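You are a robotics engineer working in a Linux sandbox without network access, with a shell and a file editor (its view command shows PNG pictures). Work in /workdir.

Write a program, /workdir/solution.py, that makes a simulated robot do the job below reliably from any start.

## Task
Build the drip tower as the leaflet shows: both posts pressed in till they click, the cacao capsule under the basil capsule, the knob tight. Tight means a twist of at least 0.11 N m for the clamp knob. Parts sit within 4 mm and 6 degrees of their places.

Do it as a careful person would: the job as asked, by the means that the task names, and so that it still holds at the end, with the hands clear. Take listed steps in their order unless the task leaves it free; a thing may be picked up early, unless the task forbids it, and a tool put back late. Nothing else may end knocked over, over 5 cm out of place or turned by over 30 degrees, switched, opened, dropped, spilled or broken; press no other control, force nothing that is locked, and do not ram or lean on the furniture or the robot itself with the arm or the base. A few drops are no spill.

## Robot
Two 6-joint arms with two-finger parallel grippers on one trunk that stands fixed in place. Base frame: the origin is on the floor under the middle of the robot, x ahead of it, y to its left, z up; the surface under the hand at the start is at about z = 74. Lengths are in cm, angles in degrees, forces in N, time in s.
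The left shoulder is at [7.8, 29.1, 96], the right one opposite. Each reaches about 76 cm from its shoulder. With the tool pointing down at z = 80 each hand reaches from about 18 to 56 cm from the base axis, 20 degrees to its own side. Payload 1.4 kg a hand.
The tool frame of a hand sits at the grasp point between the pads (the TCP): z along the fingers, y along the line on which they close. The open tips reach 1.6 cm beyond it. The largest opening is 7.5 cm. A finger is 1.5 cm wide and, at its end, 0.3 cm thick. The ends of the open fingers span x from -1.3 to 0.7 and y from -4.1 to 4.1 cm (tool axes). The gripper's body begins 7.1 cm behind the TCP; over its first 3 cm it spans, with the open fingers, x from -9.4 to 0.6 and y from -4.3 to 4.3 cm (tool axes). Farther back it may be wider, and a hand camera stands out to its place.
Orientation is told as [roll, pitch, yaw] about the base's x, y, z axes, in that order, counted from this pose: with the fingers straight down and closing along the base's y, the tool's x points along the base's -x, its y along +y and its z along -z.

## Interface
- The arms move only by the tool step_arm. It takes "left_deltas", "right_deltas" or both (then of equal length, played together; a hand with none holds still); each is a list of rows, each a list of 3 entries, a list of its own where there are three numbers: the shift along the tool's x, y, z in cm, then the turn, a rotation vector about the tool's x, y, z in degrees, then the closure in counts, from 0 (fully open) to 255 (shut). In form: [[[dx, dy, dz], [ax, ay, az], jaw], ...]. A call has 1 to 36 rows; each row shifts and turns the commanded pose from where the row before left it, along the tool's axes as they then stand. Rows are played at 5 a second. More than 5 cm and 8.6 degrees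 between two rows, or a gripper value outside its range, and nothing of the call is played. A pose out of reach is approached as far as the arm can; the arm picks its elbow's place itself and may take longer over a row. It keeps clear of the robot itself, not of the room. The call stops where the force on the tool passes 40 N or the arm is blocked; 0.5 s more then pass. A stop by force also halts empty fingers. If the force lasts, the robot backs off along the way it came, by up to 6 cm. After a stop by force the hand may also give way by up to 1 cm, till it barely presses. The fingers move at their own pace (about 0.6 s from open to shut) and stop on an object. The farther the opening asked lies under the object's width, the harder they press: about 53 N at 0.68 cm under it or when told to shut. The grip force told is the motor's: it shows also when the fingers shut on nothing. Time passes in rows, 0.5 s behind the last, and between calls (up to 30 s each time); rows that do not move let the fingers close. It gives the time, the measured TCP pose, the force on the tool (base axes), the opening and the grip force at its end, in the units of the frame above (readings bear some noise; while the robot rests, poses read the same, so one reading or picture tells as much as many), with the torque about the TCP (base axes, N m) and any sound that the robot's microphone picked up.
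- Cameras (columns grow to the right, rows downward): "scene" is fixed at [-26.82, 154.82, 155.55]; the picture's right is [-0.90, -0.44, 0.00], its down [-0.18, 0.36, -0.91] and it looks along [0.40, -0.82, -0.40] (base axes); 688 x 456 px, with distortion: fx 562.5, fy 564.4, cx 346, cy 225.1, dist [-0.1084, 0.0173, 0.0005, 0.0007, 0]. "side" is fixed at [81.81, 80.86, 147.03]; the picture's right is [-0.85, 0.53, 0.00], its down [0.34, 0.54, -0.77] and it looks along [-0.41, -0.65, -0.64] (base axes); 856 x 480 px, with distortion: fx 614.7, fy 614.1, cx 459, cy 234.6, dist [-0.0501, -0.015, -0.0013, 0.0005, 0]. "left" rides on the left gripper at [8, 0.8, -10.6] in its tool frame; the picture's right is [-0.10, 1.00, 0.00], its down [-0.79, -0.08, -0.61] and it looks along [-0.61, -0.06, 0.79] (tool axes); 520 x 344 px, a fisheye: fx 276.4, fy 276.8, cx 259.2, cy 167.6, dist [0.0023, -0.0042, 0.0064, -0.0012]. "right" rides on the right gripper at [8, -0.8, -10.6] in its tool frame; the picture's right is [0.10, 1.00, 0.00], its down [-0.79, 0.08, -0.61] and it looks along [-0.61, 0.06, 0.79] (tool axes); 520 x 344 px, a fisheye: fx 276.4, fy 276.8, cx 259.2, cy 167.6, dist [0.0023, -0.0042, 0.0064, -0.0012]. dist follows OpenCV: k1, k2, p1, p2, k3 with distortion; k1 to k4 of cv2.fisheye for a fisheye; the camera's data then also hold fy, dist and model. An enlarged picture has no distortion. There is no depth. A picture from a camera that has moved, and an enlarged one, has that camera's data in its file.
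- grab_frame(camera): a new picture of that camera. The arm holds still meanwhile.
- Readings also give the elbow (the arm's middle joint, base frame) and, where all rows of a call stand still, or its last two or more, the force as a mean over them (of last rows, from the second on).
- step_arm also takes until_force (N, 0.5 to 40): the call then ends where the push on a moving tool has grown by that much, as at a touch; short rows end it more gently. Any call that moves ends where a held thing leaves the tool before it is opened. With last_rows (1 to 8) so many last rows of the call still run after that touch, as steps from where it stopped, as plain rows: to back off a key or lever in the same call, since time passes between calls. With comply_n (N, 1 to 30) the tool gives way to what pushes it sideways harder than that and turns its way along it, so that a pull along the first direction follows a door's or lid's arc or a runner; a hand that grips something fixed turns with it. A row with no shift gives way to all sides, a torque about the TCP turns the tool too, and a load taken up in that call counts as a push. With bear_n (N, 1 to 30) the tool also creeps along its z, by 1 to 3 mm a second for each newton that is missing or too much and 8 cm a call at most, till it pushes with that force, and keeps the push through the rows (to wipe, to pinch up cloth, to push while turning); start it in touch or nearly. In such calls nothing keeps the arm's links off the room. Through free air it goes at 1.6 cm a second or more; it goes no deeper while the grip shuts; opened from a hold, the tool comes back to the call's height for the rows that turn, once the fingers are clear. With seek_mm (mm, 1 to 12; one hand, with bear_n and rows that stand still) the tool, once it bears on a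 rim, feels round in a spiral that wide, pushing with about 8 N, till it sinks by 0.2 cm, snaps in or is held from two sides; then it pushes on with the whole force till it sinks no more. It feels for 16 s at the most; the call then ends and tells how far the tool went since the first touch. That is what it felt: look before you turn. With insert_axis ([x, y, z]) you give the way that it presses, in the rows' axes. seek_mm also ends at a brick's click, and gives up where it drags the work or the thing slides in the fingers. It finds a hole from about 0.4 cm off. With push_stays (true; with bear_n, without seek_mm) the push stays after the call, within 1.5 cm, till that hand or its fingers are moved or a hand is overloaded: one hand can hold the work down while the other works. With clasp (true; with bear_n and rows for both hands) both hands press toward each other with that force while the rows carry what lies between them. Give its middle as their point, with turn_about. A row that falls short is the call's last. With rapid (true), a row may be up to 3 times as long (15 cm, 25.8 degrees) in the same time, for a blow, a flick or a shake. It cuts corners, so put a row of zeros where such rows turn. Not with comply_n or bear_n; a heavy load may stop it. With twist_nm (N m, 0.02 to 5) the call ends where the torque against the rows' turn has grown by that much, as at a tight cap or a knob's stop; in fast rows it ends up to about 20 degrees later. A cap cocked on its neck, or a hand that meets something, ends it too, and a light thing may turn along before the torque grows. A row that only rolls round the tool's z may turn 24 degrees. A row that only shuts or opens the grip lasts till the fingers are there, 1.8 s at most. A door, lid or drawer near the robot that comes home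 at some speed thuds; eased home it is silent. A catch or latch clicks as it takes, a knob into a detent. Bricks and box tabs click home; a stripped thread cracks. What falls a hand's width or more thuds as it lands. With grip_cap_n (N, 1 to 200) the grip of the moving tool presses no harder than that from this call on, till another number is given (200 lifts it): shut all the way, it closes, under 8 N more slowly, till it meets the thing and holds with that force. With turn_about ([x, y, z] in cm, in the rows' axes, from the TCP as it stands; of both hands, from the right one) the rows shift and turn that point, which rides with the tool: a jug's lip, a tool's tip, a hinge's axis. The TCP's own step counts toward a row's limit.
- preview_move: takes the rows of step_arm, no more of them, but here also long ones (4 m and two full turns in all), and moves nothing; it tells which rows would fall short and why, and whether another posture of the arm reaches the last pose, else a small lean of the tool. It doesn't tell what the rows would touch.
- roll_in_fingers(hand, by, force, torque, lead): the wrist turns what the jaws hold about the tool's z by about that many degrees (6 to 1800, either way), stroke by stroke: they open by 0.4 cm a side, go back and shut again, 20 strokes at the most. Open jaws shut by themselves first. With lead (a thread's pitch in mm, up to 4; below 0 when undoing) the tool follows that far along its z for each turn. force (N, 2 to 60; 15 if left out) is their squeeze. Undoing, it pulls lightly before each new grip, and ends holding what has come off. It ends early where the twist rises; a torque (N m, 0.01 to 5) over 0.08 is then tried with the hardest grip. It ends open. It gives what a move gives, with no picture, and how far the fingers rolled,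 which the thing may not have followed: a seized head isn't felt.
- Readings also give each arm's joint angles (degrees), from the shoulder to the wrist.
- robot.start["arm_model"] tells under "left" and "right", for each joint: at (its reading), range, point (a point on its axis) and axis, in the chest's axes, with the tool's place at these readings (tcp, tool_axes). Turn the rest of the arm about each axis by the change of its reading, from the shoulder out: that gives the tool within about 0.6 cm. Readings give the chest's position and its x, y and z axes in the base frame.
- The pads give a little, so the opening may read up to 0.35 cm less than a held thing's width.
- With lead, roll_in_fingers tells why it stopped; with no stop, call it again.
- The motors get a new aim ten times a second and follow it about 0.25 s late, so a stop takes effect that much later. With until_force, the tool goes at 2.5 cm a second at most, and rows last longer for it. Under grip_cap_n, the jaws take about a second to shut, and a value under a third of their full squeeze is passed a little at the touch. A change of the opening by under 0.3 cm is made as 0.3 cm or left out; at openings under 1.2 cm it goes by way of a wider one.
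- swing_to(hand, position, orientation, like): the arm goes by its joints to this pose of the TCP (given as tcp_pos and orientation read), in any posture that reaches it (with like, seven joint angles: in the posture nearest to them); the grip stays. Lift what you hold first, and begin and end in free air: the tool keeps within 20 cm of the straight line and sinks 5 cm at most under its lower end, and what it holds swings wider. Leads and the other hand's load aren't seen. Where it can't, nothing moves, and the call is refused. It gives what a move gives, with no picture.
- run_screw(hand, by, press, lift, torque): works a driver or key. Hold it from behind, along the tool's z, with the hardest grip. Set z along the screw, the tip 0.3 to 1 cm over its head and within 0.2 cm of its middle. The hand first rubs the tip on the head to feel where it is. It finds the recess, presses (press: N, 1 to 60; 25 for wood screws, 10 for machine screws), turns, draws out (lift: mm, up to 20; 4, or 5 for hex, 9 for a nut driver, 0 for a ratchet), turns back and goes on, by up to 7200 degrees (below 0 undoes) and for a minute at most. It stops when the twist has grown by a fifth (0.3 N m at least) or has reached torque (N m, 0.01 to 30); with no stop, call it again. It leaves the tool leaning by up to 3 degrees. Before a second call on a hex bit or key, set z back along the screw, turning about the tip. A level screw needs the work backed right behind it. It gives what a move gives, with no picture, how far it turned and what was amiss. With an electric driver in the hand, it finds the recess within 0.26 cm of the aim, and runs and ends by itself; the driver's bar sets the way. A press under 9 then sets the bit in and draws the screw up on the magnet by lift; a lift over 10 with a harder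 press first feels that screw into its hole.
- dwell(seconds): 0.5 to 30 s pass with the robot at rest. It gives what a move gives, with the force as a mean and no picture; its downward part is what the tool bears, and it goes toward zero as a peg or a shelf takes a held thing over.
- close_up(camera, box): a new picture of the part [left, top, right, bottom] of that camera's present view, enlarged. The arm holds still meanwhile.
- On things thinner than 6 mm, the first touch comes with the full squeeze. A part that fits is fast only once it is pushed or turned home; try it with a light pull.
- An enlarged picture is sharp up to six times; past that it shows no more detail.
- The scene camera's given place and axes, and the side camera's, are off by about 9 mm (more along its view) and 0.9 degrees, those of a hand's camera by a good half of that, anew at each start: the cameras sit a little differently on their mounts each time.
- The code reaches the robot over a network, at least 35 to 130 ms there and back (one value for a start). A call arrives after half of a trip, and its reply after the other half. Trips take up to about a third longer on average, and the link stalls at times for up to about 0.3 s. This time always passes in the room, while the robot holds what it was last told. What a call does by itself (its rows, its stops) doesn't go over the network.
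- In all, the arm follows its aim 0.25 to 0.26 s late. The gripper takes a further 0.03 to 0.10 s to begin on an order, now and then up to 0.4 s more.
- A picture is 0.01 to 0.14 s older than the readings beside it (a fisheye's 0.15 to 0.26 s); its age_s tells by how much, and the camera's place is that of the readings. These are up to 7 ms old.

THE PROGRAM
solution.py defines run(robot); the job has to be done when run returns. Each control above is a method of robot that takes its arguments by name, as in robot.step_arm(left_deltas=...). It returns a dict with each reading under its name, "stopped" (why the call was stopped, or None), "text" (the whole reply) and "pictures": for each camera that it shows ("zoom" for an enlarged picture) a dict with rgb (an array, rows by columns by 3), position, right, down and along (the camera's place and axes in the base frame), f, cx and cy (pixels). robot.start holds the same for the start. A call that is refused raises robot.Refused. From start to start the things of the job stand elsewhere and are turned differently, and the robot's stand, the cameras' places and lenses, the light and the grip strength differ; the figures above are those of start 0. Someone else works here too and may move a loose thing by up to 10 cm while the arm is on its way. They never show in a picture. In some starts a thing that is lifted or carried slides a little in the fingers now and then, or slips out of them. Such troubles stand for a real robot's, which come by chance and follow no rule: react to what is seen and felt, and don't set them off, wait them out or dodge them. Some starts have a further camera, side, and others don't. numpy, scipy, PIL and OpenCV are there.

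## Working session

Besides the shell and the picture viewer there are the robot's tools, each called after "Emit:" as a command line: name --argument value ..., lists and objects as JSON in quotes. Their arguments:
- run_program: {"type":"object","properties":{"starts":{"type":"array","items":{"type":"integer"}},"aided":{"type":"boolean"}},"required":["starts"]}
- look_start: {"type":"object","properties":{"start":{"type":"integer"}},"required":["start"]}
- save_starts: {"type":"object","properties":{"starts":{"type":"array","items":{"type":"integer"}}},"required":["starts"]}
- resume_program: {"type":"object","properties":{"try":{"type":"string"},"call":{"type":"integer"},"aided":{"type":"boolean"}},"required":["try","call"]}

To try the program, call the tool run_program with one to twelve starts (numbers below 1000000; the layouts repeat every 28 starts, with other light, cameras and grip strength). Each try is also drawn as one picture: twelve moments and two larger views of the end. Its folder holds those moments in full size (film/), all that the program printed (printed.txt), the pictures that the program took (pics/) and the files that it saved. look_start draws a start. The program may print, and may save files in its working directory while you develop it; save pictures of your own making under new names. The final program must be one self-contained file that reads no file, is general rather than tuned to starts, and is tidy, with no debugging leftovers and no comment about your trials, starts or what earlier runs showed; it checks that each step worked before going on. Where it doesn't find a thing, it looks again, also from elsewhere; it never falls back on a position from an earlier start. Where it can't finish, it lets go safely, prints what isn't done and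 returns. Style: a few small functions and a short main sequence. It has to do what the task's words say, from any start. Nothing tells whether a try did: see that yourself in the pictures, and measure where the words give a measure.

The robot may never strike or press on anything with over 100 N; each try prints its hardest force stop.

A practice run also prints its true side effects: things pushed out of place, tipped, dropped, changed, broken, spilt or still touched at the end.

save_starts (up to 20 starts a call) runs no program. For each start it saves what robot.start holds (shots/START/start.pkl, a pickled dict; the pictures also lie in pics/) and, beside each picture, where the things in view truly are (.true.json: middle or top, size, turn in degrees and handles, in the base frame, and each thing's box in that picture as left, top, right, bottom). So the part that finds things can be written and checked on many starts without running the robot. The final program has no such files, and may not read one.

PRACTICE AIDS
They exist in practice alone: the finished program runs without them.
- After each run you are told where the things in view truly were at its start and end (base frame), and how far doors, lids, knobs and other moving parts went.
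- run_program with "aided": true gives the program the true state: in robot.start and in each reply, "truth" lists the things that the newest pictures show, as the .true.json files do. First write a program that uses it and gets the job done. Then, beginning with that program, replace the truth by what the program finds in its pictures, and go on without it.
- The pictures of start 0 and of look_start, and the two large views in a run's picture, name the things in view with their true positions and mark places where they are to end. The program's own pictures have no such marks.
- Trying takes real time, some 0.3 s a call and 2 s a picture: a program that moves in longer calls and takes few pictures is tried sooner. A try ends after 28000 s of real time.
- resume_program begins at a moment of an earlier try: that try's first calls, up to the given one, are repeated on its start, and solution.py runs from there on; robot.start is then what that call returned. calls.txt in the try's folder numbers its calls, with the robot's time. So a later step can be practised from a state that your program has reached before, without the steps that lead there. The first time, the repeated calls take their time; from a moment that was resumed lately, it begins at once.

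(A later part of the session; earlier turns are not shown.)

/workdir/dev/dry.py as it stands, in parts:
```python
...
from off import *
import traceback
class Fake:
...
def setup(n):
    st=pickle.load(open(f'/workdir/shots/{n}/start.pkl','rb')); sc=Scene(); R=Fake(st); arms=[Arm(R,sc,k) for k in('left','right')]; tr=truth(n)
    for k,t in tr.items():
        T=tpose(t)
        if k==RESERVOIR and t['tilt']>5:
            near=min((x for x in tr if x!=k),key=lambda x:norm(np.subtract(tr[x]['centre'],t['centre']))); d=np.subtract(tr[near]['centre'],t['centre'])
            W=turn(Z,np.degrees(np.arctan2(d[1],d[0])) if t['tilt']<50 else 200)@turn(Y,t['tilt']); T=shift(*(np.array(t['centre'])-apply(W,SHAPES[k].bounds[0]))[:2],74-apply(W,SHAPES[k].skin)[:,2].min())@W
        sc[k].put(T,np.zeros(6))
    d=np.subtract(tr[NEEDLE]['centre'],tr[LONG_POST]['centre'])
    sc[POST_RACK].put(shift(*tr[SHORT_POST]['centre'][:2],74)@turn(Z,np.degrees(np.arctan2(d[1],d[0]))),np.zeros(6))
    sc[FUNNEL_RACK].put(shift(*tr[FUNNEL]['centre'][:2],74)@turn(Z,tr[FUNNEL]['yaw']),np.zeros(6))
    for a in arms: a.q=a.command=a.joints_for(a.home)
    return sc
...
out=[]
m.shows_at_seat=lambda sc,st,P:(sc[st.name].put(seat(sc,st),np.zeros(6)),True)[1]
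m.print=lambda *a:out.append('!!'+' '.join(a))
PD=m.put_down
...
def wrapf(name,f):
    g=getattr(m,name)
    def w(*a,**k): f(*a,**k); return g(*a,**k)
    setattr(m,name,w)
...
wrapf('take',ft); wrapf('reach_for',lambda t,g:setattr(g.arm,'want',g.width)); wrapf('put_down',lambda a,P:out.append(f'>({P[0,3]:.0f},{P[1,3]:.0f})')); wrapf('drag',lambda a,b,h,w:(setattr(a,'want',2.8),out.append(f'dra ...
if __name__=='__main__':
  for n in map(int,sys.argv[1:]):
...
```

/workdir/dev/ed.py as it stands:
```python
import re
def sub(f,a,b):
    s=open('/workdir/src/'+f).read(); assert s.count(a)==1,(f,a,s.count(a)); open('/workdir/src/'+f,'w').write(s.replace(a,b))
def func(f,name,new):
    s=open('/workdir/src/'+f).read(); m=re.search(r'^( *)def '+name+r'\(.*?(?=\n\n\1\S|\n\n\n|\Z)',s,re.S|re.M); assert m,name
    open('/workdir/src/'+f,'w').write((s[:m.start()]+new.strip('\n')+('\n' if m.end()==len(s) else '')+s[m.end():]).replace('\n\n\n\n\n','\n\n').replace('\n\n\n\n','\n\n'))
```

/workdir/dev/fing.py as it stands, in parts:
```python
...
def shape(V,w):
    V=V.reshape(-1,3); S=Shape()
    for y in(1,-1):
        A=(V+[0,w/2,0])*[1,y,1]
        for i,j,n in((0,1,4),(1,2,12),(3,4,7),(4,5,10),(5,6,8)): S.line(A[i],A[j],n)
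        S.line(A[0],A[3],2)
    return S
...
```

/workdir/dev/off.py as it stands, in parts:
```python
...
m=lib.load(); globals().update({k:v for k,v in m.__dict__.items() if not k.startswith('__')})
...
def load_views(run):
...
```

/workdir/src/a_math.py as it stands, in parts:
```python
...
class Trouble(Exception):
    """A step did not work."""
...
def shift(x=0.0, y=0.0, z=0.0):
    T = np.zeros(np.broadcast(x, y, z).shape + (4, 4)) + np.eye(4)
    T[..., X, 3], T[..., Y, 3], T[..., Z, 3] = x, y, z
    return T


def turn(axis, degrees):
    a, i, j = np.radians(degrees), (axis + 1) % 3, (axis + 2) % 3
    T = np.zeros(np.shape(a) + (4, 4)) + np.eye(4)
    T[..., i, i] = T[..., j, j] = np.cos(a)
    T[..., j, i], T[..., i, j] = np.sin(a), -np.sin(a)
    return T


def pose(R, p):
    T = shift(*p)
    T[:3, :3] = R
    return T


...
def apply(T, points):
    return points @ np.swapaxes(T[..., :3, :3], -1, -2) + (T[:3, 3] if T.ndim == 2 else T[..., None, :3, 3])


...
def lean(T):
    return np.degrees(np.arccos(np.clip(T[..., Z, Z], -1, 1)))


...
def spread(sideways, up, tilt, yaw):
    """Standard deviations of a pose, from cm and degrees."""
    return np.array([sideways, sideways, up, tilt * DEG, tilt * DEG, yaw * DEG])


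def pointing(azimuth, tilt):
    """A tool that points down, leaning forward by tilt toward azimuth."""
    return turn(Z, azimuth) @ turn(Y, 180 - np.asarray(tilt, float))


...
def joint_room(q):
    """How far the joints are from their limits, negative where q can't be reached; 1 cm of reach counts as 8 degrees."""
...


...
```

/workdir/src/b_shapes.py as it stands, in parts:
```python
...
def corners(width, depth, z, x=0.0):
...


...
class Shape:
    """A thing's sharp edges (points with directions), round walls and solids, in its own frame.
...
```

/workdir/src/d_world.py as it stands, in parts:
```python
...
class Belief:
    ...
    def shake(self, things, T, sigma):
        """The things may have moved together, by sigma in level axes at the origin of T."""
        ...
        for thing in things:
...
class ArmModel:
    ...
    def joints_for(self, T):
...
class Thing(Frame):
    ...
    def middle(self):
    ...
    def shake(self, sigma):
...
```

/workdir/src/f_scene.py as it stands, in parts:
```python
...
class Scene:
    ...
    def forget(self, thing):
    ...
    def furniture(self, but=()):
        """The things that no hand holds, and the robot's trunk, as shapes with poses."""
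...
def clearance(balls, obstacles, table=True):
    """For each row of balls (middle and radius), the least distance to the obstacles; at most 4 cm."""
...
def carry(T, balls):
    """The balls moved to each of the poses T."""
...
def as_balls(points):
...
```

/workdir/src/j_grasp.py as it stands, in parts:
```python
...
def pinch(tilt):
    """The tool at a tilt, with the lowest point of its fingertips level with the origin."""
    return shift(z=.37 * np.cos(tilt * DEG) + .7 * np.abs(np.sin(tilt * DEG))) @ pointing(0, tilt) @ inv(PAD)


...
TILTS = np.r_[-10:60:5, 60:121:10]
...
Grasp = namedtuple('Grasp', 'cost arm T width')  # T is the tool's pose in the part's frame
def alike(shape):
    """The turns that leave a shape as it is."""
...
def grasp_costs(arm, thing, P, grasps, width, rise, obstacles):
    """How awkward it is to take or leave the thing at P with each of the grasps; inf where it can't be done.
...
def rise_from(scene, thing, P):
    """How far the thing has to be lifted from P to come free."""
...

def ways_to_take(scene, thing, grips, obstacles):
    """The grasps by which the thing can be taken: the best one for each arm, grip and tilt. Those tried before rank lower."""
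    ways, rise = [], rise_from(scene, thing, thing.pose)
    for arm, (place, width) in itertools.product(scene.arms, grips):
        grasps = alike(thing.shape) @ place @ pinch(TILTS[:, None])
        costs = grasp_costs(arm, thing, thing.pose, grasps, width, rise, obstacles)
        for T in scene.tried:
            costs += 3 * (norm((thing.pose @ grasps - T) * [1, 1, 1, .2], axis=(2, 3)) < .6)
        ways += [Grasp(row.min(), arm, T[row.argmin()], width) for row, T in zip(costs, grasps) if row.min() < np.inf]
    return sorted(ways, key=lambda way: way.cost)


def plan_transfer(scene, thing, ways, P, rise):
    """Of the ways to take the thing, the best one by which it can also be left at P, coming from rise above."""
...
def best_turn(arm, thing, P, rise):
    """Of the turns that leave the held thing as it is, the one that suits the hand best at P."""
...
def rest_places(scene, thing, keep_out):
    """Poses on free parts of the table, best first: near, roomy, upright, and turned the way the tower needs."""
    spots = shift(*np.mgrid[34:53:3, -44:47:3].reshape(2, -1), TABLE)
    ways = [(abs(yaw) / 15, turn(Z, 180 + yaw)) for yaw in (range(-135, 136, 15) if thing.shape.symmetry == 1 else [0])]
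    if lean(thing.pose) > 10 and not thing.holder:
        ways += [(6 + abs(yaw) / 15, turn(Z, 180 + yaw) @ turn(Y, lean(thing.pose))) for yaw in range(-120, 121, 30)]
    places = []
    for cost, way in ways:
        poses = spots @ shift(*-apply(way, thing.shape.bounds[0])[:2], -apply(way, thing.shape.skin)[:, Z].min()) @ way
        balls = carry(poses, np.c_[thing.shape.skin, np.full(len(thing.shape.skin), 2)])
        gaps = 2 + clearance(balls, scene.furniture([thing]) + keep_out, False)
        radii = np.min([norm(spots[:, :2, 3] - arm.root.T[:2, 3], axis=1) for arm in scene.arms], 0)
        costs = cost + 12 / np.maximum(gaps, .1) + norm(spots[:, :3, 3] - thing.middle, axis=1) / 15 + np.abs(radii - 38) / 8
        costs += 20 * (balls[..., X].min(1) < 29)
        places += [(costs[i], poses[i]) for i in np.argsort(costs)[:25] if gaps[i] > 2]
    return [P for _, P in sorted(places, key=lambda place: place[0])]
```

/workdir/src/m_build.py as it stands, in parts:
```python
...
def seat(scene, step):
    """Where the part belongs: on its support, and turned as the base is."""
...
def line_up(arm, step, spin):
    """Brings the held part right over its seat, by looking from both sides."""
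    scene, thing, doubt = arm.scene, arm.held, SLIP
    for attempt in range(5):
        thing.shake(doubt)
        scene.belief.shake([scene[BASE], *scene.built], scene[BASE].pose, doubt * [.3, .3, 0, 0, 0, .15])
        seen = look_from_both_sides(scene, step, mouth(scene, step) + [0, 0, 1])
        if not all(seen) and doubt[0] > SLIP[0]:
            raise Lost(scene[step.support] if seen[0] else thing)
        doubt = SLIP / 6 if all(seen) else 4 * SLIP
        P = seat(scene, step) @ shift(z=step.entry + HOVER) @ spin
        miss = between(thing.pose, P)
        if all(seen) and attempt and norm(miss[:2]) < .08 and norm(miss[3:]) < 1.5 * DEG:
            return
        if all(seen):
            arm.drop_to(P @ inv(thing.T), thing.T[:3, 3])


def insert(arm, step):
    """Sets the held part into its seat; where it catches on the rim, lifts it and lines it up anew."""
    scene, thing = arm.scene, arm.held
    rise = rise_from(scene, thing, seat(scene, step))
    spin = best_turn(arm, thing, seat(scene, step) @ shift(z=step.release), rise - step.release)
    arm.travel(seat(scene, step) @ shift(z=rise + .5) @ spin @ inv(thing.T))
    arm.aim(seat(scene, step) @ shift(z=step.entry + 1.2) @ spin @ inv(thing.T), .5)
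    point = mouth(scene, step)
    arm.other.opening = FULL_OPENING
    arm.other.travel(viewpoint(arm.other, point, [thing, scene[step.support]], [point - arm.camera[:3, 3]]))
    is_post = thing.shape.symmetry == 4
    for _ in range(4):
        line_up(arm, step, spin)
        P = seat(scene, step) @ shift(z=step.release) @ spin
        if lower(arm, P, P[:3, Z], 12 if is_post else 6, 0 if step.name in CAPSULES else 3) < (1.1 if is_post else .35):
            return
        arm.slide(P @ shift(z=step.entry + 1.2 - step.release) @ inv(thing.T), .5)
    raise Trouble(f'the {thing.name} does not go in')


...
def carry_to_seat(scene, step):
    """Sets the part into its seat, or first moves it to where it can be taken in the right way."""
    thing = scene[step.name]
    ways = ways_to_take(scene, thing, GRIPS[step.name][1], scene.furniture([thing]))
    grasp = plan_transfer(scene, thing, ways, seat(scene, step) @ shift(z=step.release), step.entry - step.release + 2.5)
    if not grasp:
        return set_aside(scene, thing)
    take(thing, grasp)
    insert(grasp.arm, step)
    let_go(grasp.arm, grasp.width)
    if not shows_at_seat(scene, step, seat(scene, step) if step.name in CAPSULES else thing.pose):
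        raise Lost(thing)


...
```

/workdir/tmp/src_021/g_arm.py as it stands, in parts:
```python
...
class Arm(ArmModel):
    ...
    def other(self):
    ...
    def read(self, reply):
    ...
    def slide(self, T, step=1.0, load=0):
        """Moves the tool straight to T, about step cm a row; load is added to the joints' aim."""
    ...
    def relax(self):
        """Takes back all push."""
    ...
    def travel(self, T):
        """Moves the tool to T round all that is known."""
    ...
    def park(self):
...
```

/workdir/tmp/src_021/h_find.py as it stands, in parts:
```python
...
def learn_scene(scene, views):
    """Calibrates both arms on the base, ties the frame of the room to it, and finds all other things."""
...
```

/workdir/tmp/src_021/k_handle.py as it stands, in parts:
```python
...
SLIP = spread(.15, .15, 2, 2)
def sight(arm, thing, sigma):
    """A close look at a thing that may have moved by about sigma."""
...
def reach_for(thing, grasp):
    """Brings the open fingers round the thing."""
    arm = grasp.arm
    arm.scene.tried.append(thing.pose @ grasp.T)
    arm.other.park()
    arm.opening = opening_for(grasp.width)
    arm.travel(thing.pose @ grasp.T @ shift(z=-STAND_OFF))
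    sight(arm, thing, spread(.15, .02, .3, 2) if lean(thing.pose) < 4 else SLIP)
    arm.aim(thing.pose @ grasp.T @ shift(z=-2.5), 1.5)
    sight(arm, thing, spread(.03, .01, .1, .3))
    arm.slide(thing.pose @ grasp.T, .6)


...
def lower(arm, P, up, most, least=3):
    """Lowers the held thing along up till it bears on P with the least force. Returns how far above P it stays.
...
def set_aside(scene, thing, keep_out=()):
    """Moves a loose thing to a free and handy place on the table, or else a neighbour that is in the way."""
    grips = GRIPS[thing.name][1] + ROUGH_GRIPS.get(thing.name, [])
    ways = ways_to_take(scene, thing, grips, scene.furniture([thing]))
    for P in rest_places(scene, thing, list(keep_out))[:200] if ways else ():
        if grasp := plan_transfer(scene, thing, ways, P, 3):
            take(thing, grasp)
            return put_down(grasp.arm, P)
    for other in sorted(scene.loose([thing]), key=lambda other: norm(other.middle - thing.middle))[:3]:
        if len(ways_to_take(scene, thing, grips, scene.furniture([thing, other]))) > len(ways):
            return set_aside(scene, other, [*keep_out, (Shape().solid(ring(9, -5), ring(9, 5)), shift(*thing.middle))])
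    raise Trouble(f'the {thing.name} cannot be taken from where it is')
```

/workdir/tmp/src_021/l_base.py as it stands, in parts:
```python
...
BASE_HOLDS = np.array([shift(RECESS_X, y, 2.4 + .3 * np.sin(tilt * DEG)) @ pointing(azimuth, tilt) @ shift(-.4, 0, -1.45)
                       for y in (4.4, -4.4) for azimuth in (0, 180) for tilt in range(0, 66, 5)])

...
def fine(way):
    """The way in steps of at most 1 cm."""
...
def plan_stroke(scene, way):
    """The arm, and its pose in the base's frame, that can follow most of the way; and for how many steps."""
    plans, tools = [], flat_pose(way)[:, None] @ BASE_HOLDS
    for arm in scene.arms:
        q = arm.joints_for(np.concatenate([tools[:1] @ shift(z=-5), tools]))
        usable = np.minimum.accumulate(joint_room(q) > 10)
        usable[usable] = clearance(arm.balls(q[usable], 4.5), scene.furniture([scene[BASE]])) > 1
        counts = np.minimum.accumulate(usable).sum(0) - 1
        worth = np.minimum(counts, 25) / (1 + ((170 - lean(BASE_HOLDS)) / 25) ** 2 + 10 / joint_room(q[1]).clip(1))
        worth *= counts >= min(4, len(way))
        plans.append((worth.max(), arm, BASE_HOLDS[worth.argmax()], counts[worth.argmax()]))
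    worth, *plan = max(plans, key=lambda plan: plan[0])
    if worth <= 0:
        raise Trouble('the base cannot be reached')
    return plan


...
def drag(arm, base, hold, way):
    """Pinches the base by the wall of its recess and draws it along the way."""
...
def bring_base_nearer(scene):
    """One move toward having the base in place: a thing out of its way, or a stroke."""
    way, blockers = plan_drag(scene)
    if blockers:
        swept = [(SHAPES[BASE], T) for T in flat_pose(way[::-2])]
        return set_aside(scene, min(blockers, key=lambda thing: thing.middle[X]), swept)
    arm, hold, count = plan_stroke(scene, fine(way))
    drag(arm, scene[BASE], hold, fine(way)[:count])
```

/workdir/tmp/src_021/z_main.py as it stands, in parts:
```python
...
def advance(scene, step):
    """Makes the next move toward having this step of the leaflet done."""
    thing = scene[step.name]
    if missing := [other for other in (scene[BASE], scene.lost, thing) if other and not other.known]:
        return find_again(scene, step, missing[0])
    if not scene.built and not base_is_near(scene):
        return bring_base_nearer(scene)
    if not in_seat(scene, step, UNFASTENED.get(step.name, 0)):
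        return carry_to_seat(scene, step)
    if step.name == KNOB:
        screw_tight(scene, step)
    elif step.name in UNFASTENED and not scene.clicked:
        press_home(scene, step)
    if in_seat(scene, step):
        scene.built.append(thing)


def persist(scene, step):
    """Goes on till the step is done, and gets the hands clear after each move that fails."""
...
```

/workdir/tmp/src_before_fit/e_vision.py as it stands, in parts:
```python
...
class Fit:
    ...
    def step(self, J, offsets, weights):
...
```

View /workdir/tmp/a.png

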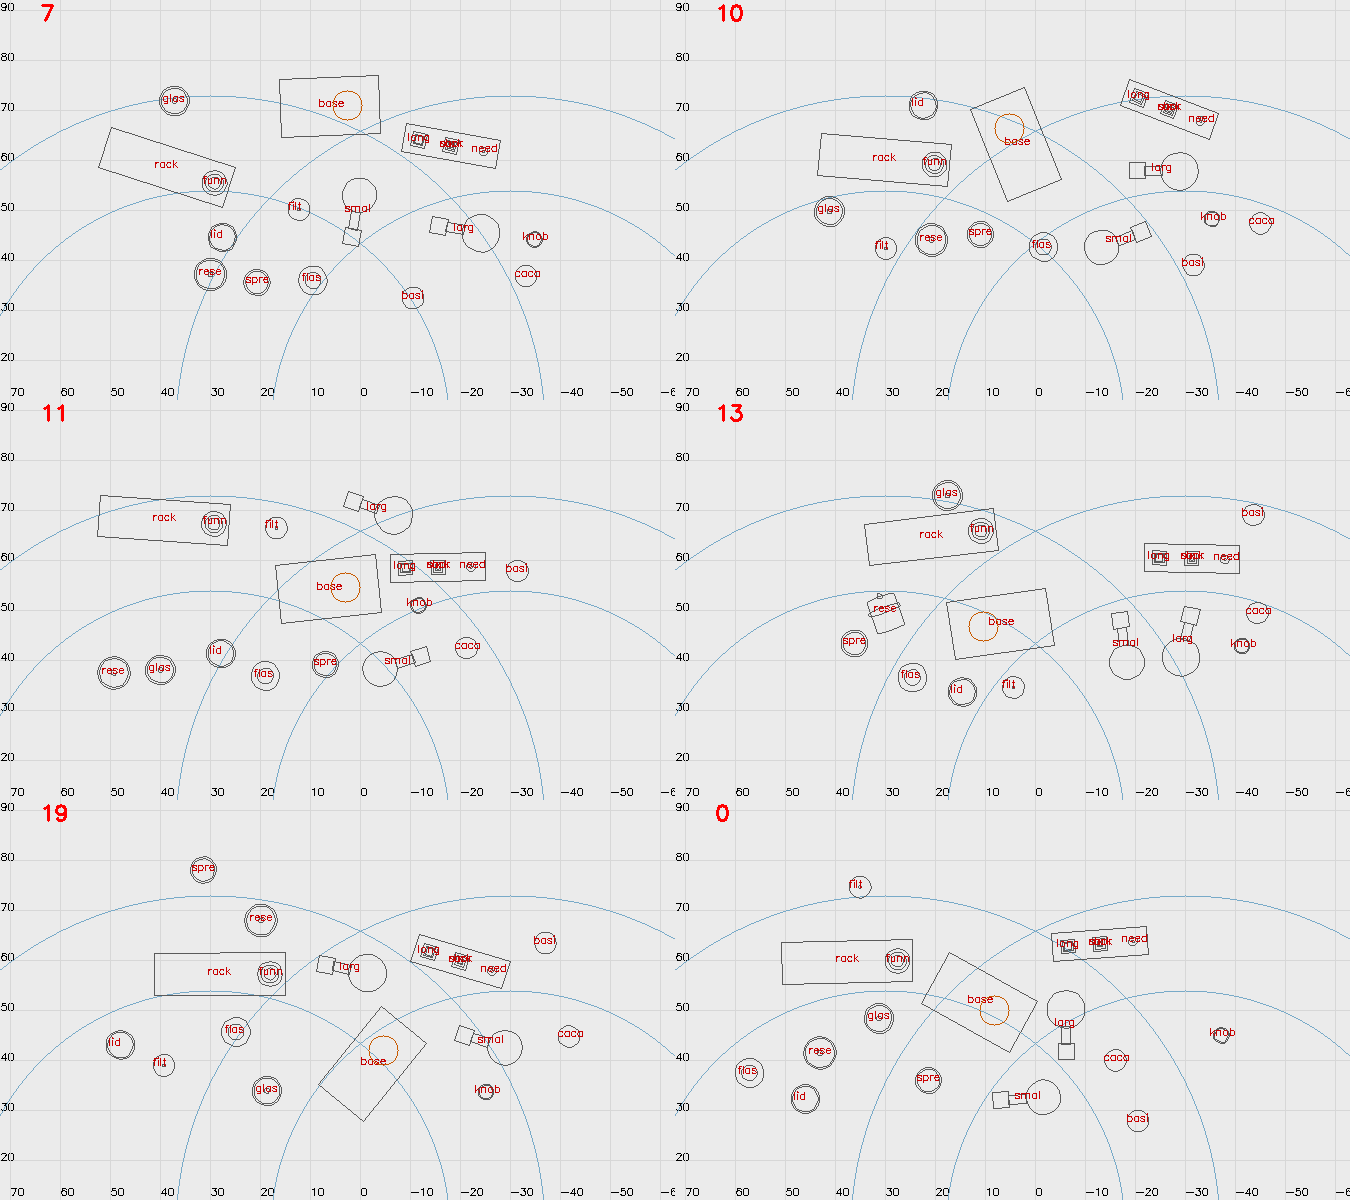

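```bash
cd /workdir/dev; export OMP_NUM_THREADS=1 OPENBLAS_NUM_THREADS=1; cat > ../src/l_pull.py <<'E'


# ---------------------------------------------------------------- pulling a flat thing nearer with the shut fingertips

TIPS = np.array([0, 0, 1.47])
HOLLOWS = {BASE: (RECESS_X, 2.4, 1.5), SMALL_ARM: (ARM_REACH, .3, 1), LARGE_ARM: (ARM_REACH, .3, 1.2)}  # x, z and play


def touches():
    """Tool poses, also rolled ones, with the shut fingertips resting on the origin."""
    azimuths, tilts, rolls = (a.ravel() for a in np.mgrid[-90:91:10, 10:71:5, -100:101:25])
    tools = pointing(azimuths, tilts) @ turn(Z, rolls) @ shift(*-TIPS)
    return shift(z=-apply(tools, corners(1.4, .56, TIPS[Z]))[..., Z].min(1)) @ tools


def plan_pull(scene, thing, move):
    """The arm and the tool's pose with which the fingertips can make most of the move, and that part of it."""
    direction, plans = move / norm(move), []
    if thing.name in HOLLOWS and lean(thing.pose) < 10:
        x, z, play = HOLLOWS[thing.name]
        point = apply(thing.pose, np.array([x, 0, z])) + play * direction
    else:
        point = np.r_[thing.middle[:2], apply(thing.pose, thing.shape.skin)[:, Z].max()]
    starts = shift(*point) @ touches()
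    tools = shift(*np.outer(direction, np.arange(round(min(norm(move), 6)) + 1)))[:, None] @ starts
    for arm in scene.arms:
        q = arm.joints_for(np.concatenate([tools[:1] @ shift(z=-5), shift(z=1.2) @ tools[:1], tools]))
        usable = np.minimum.accumulate(joint_room(q) > 3)
        balls = arm.balls(q[usable], 0)
        over_table = (balls[..., Z] - balls[..., 3] - TABLE - .8 * (balls[..., 3] > 0)).min(-1)
        usable[usable] = (clearance(balls, scene.furniture([thing]), False) > .8) & (over_table > 0)
        lengths = np.minimum.accumulate(usable).sum(0) - 3
        worth = lengths * (lengths > 1) / (1 + ((180 - lean(starts)) / 50) ** 2 + 4 / joint_room(q[2]).clip(1))
        plans.append((worth.max(), arm, starts[worth.argmax()], lengths[worth.argmax()] * direction))
    worth, *plan = max(plans, key=lambda plan: plan[0])
    return plan if worth > 0 else None


def pull(thing, arm, T, move):
    """Lays the fingertips on or into the thing and draws it by move, with no more force than it takes."""
    hold, direction, force, gone = inv(thing.pose) @ T, move / norm(move), 0, 0
    arm.other.park()
    arm.opening = 0
    arm.travel(T @ shift(z=-5))
    sight(arm, thing, spread(.15, .02, .3, 1))
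    T = thing.pose @ hold
    start, press = apply(T, TIPS), 4 * (apply(T, TIPS)[Z] > TABLE + .9)
    arm.aim(shift(z=1.2) @ T)
    arm.slide(T, .3, arm.load(start, (0, 0, -press)))
    for _ in range(20):
        load = arm.load(apply(arm.pose, TIPS), force * direction - [0, 0, press + .4 * force])
        arm.slide(shift(*(gone + 1) * direction) @ T, load=load)
        before, made = gone, apply(arm.pose, TIPS) - start
        gone = max(made @ direction, 0)
        force = max(force + np.clip(2.5 - 3 * (gone - before), -2, 2), 0)
        if gone > norm(move) - .4 or force > 22 or abs(made[Z]) > .9:
            break
    arm.relax()
    thing.T = shift(*gone * direction) @ thing.T
    arm.slide(shift(z=2) @ arm.pose @ shift(z=-4))
    arm.opening = FULL_OPENING
    arm.scene.forget(thing)


def pull_nearer(scene, thing, grips):
    """Slides a flat thing toward where it can be taken."""
    obstacles, options = scene.furniture([thing]), []
    for azimuth in np.radians(range(90, 271, 15)):
        moves = np.outer(np.arange(13), [np.cos(azimuth), np.sin(azimuth), 0])
        poses = shift(*moves.T) @ thing.pose
        gaps = clearance(carry(poses, as_balls(thing.shape.skin)), obstacles, False)
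        for length in range(3, np.minimum.accumulate(gaps >= min(gaps[0], 1.2)).sum(), 3):
            ways = ways_to_take(scene, thing, grips, obstacles, poses[length])
            distance = min(norm((poses[length] - arm.root.T)[:2, 3]) for arm in scene.arms)
            options.append((min([12] + [way.cost for way in ways]) + length / 4 + distance / 4, moves[length]))
    for _, move in sorted(options, key=lambda option: option[0]):
        if plan := plan_pull(scene, thing, move):
            return pull(thing, *plan)
    raise Trouble(f'the {thing.name} is out of reach')
E
python - <<'E'
from ed import *
func('j_grasp.py','ways_to_take','''
def ways_to_take(scene, thing, grips, obstacles, P=None):
    """The best grasp for each arm, grip and tilt by which the thing can be taken. Those tried before rank lower."""
    P = thing.pose if P is None else P
    ways, rise = [], rise_from(scene, thing, P)
    tilts = TILTS if lean(P) < 20 else np.r_[TILTS, -TILTS[TILTS > 10]]
    for arm, (place, width) in itertools.product(scene.arms, grips):
        grasps = alike(thing.shape) @ place @ pinch(tilts[:, None])
        costs = grasp_costs(arm, thing, P, grasps, width, rise, obstacles)
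        for T in scene.tried:
            costs += 3 * (norm((P @ grasps - T) * [1, 1, 1, .2], axis=(2, 3)) < .6)
        ways += [Grasp(row.min(), arm, T[row.argmin()], width) for row, T in zip(costs, grasps) if row.min() < np.inf]
    return sorted(ways, key=lambda way: way.cost)
''')
sub('j_grasp.py',"shift(z=.37 * np.cos(tilt * DEG) + .7 *","shift(z=.37 * np.abs(np.cos(tilt * DEG)) + .7 *")
sub('j_grasp.py','''    if lean(thing.pose) > 10 and not thing.holder:
        ways += [(6 + abs(yaw) / 15, turn(Z, 180 + yaw) @ turn(Y, lean(thing.pose))) for yaw in range(-120, 121, 30)]
''','''    if thing.holder:
        ways += [(30, pointing(azimuth, 10) @ thing.T) for azimuth in (-40, 0, 40)]
    elif lean(thing.pose) > 10:
        level = turn(Z, -np.degrees(np.arctan2(thing.pose[Y, Z], thing.pose[X, Z]))) @ thing.pose
        ways += [(6 + abs(yaw) / 15, turn(Z, yaw) @ level) for yaw in range(-90, 91, 30)]
''')
sub('k_handle.py','''    arm.slide(thing.pose @ grasp.T, .6)
''','''    arm.aim(thing.pose @ grasp.T @ shift(z=-.9), .6)
    arm.slide(thing.pose @ grasp.T, .4)
''')
sub('k_handle.py','''    raise Trouble(f'the {thing.name} cannot be taken from where it is')''','''    if apply(thing.pose, thing.shape.skin)[:, Z].max() > TABLE + 3.5:
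        raise Trouble(f'the {thing.name} cannot be taken from where it is')
    pull_nearer(scene, thing, grips)''')
sub('l_base.py','''    if worth <= 0:
        raise Trouble('the base cannot be reached')
    return plan''','''    return plan if worth > 0 else None''')
sub('l_base.py','''    arm, hold, count = plan_stroke(scene, fine(way))
    drag(arm, scene[BASE], hold, fine(way)[:count])''','''    way = fine(way)
    if plan := plan_stroke(scene, way):
        arm, hold, count = plan
        drag(arm, scene[BASE], hold, way[:count])
    elif plan := plan_pull(scene, scene[BASE], (way[:9][-1] - way[0]) * [1, 1, 0]):
        pull(scene[BASE], *plan)
    else:
        raise Trouble('the base cannot be reached')''')
sub('m_build.py','''    grasp = plan_transfer(scene, thing, ways, seat(scene, step) @ shift(z=step.release), step.entry - step.release + 2.5)''',
'''    P = seat(scene, step)
    grasp = plan_transfer(scene, thing, ways, P @ shift(z=step.release), rise_from(scene, thing, P) + 1 - step.release)''')
sub('m_build.py',"spin = best_turn(arm, thing, seat(scene, step) @ shift(z=step.release), rise - step.release)","spin = best_turn(arm, thing, seat(scene, step) @ shift(z=step.release), rise + .5 - step.release)")
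sub('m_build.py',"(1.1 if is_post else .35)","(1.1 if is_post else .4)")
sub('z_main.py','''        scene.built.append(thing)
''','''        scene.built.append(thing)
        for part in scene.built[-2:]:
            part.shake(SLIP)
''')
s=open('dry.py').read()
s=s.replace("if __name__","""wrapf('pull',lambda t,a,T,mv:(setattr(a,'want',0),out.append(f'PULL:{t.name.split()[-1]}:{a.name[0]}{180-lean(T):.0f}{mv[:2].round(1)}')))
m.search=lambda sc,t:setattr(t,'known',True)
if __name__""")
s=s.replace("if t['tilt']<50 else 200","if t['tilt']<50 else float(os.environ.get('YAW',200))").replace("import traceback","import traceback,os")
s=s.replace("m.print=lambda *a:out.append('!!'+' '.join(a))","m.print=lambda *a:out[-1:]==['!!'+' '.join(a)] or out.append('!!'+' '.join(a))")
open('dry.py','w').write(s)
E
(python dry.py 7 10 11 > ../tmp/d1.txt & python dry.py 13 19 > ../tmp/d2.txt; wait); cat ../tmp/d1.txt ../tmp/d2.txt | cut -c1-700; cat t6.py
```

```text
7 18s basil:r10(1) >(34,-20) small:l10(5) >(45,43) PULL:base:l40[-3.  -0.2] PULL:base:l35[-3.  -0.2] PULL:base:l30[-3.  -0.2] PULL:base:l25[-3.  -0.2] drag:r40x34 flask:r20(1) funne:l20(1) long:r45(4) small:l25(2) short:r35(3) glass:l45(3) filte:l30(2) cacao:r20(2) basil:r20(2) sprea:l25(2) large:r30(4) knob:r35(2) reser:l30(2) lid:l35(3) needl:r40(3)
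10 14s flask:l15(1) >(34,16) PULL:base:l30[-0.2 -2. ] small:r15(2) >(42,-23) drag:r55x23 drag:l20x18 flask:l15(1) funne:l25(1) long:r60(6) small:r20(2) short:r50(4) glass:l30(2) filte:l25(2) cacao:r25(2) basil:r20(2) sprea:l25(2) large:r30(6) knob:r35(2) reser:l30(2) lid:l50(6) needl:r45(4)
11 17s sprea:r15(1) >(43,-32) small:r10(2) >(45,-44) drag:l20x18 drag:l10x12 flask:l15(1) funne:l35(2) long:r35(2) small:r25(2) short:r30(2) glass:l25(2) filte:l40(3) cacao:r20(2) basil:r25(2) sprea:r20(2) PULL:arm:l50[-3.   5.2] large:l45(8) >(45,17) large:r35(3) knob:r35(2) reser:l30(2) lid:l35(3) needl:r40(4)
13 14s filte:l20(1) >(40,46) drag:l10x22 flask:l15(1) funne:l40(3) long:r30(2) small:r20(2) short:r30(2) glass:l50(4) filte:l25(2) cacao:r25(2) basil:r45(4) sprea:l25(2) large:r30(3) knob:r35(2) reser:l50(6) lid:r35(2) needl:r40(4)
19 15s drag:l15x20 drag:r10x6 flask:l20(1) funne:l25(1) long:r40(3) small:r20(2) short:r30(2) glass:r30(2) filte:l25(2) cacao:r20(2) basil:r30(3) PULL:spreader:l60[-4.  0.] PULL:spreader:l40[-1.9 -0.5] PULL:spreader:l35[-5.  0.] sprea:l30(3) large:r45(5) knob:l40(2) reser:l40(3) lid:l35(2) needl:r40(3)
from off import *
for run in sys.argv[1:]:
    sc,whole,enl,tr=load_views('../runs/'+run); t=time.time()
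    J=m.judge; log=[]
    def jj(scene,views,thing,T):
        s=J(scene,views,thing,T); log.append((thing.name,s,T)); return s
    m.judge=jj
    learn_scene(sc,whole+enl); G=tpose(tr[BASE])@inv(sc[BASE].T); m.judge=J
    out=[]
    for n,th in sc.things.items():
        if not th.known: out.append(n+':MISS'); continue
        L=[(s,norm(apply(T,th.shape.bounds[0])-th.middle)<1 and T[:3,2]@th.T[:3,2]>.9 and (th.shape.symmetry>1 or T[:3,0]@th.T[:3,0]>.9)) for k,s,T in log if k==n]
        if L: out.append(f"{n.split()[-1][:3]} {max([s for s,g in L if g]+[0])*100:.0f}/{max([s for s,g in L if not g]+[0])*100:.0f}")
        if n in RACKED: continue
        e=norm((apply(G,th.middle)-tr[n]['centre'])[:2])
        if e>.45 or tr[n]['tilt']>3 or lean(th.T)>3: out.append(f"[{n}:{e:.2f} lean {lean(th.T):.0f}/{tr[n]['tilt']}]")
    print(run,f'{time.time()-t:.0f}s',*out,round(review(sc,enl,sc.known()),3))
```

```bash
cd /workdir/dev; export OMP_NUM_THREADS=1 OPENBLAS_NUM_THREADS=1; python - <<'E'
from ed import *
sub('l_base.py','''    elif plan := plan_pull(scene, scene[BASE], (way[:9][-1] - way[0]) * [1, 1, 0]):
        pull(scene[BASE], *plan)
    else:
        raise Trouble('the base cannot be reached')''','''    else:
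        pull_nearer(scene, scene[BASE], [])''')
sub('l_base.py','range(0, 66, 5)','range(0, 41, 5)')
sub('l_pull.py','length / 4 + distance / 4','length / 6 + distance / 4')
E
(python dry.py 7 10 11 19 > ../tmp/d1.txt & for y in 0 45 90 135 180 225 270 315; do YAW=$y python dry.py 13 | sed 's/.*knob:/'$y' /'; done > ../tmp/d2.txt; wait); cat ../tmp/d1.txt ../tmp/d2.txt | cut -c1-400; python - <<'E'
from off import *
for run in ('011_start13','011_start5','012_start14'):
    sc,whole,enl,tr=load_views('../runs/'+run); learn_scene(sc,whole+enl); T=sc[RESERVOIR].T; print(run,lean(T),np.degrees(np.arctan2(T[1,2],T[0,2])),T[:3,3],tr[RESERVOIR])
E
```

```text
7 22s basil:r10(1) >(34,-20) small:l10(5) >(45,43) PULL:base:l40[-5.8  1.6] PULL:base:l25[-5.8  1.6] PULL:base:l15[-5.8  1.6] filte:r40(2) >(40,-44) drag:l10x19 drag:r10x10 flask:l15(1) funne:l20(1) long:r45(3) small:l25(2) short:r35(3) glass:l45(3) filte:r25(2) cacao:r20(2) basil:r20(2) sprea:l25(2) large:r30(3) knob:r35(2) reser:l30(2) lid:l35(3) needl:r40(4)
10 15s flask:l15(1) >(34,16) PULL:base:l30[-6.  0.] drag:l35x5 drag:r40x12 drag:l35x29 flask:l15(1) funne:l25(1) long:r55(6) small:r20(4) short:r50(4) glass:l30(1) filte:l25(2) cacao:r25(2) basil:r25(2) sprea:l25(2) large:r35(9) knob:r35(2) reser:l30(2) lid:l50(6) needl:r45(4)
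11 18s sprea:r15(1) >(43,-32) small:r10(2) >(45,-44) drag:l20x18 drag:l10x12 flask:l15(1) funne:l35(2) long:r35(2) small:r25(2) short:r30(2) glass:l25(2) filte:l40(3) cacao:r20(2) basil:r25(2) sprea:r20(2) PULL:arm:l50[-3.   5.2] large:l45(8) >(45,17) large:r35(3) knob:r35(2) reser:l30(2) lid:l35(3) needl:r40(4)
19 16s drag:l15x20 drag:r10x6 flask:l20(1) funne:l25(1) long:r40(3) small:r20(2) short:r30(2) glass:r30(2) filte:l25(2) cacao:r20(2) basil:r30(3) PULL:spreader:l60[-4.  0.] PULL:spreader:l40[-1.9 -0.5] PULL:spreader:l35[-5.  0.] sprea:l30(3) large:r45(5) knob:l40(2) reser:l40(3) lid:l35(2) needl:r40(3)
0 r35(2) reser:l100(9) lid:r35(2) needl:r40(4)
45 r35(2) reser:l80(6) lid:r35(2) needl:r40(4)
90 r35(2) reser:l60(4) lid:r35(2) needl:r40(4)
135 r35(2) reser:l50(7) lid:r35(2) needl:r40(4)
180 r35(2) reser:l50(6) lid:r35(2) needl:r40(4)
225 r35(2) reser:l50(7) lid:r35(2) needl:r40(4)
270 r35(2) reser:l60(4) lid:r35(2) needl:r40(4)
315 r35(2) reser:l80(6) lid:r35(2) needl:r40(4)
011_start13 94.80983593662697 -172.36238738161094 [54.11 29.97 77.5 ] {'name': 'rum reservoir', 'centre': [49.8, 30.0, 77.3], 'size': [6.6, 6.6, 7.4], 'yaw': -88.0, 'tilt': 96, 'foot_top_z': [72.3, 82.3]}
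011_start5 27.226191622638897 -122.55447975736507 [40.43 51.39 74.14] {'name': 'rum reservoir', 'centre': [39.1, 49.5, 77.4], 'size': [6.6, 6.6, 7.4], 'yaw': -23.0, 'tilt': 27, 'foot_top_z': [72.4, 82.4]}
012_start14 16.209528240509236 -165.03199410165428 [41.05 38.6  73.73] {'name': 'rum reservoir', 'centre': [40.0, 39.1, 77.4], 'size': [6.6, 6.6, 7.4], 'yaw': -43.0, 'tilt': 27, 'foot_top_z': [72.1, 82.7]}
```

```bash
cd /workdir; cat solution.py dev/cfg.json; ls src
```

```text
import sys; sys.path.insert(0,'/workdir/dev')
from harness import run
{"truth":1}
a_math.py
b_shapes.py
c_parts.py
d_world.py
e_vision.py
f_scene.py
g_arm.py
h_find.py
i_look.py
j_grasp.py
k_handle.py
l_base.py
l_pull.py
m_build.py
z_main.py
```

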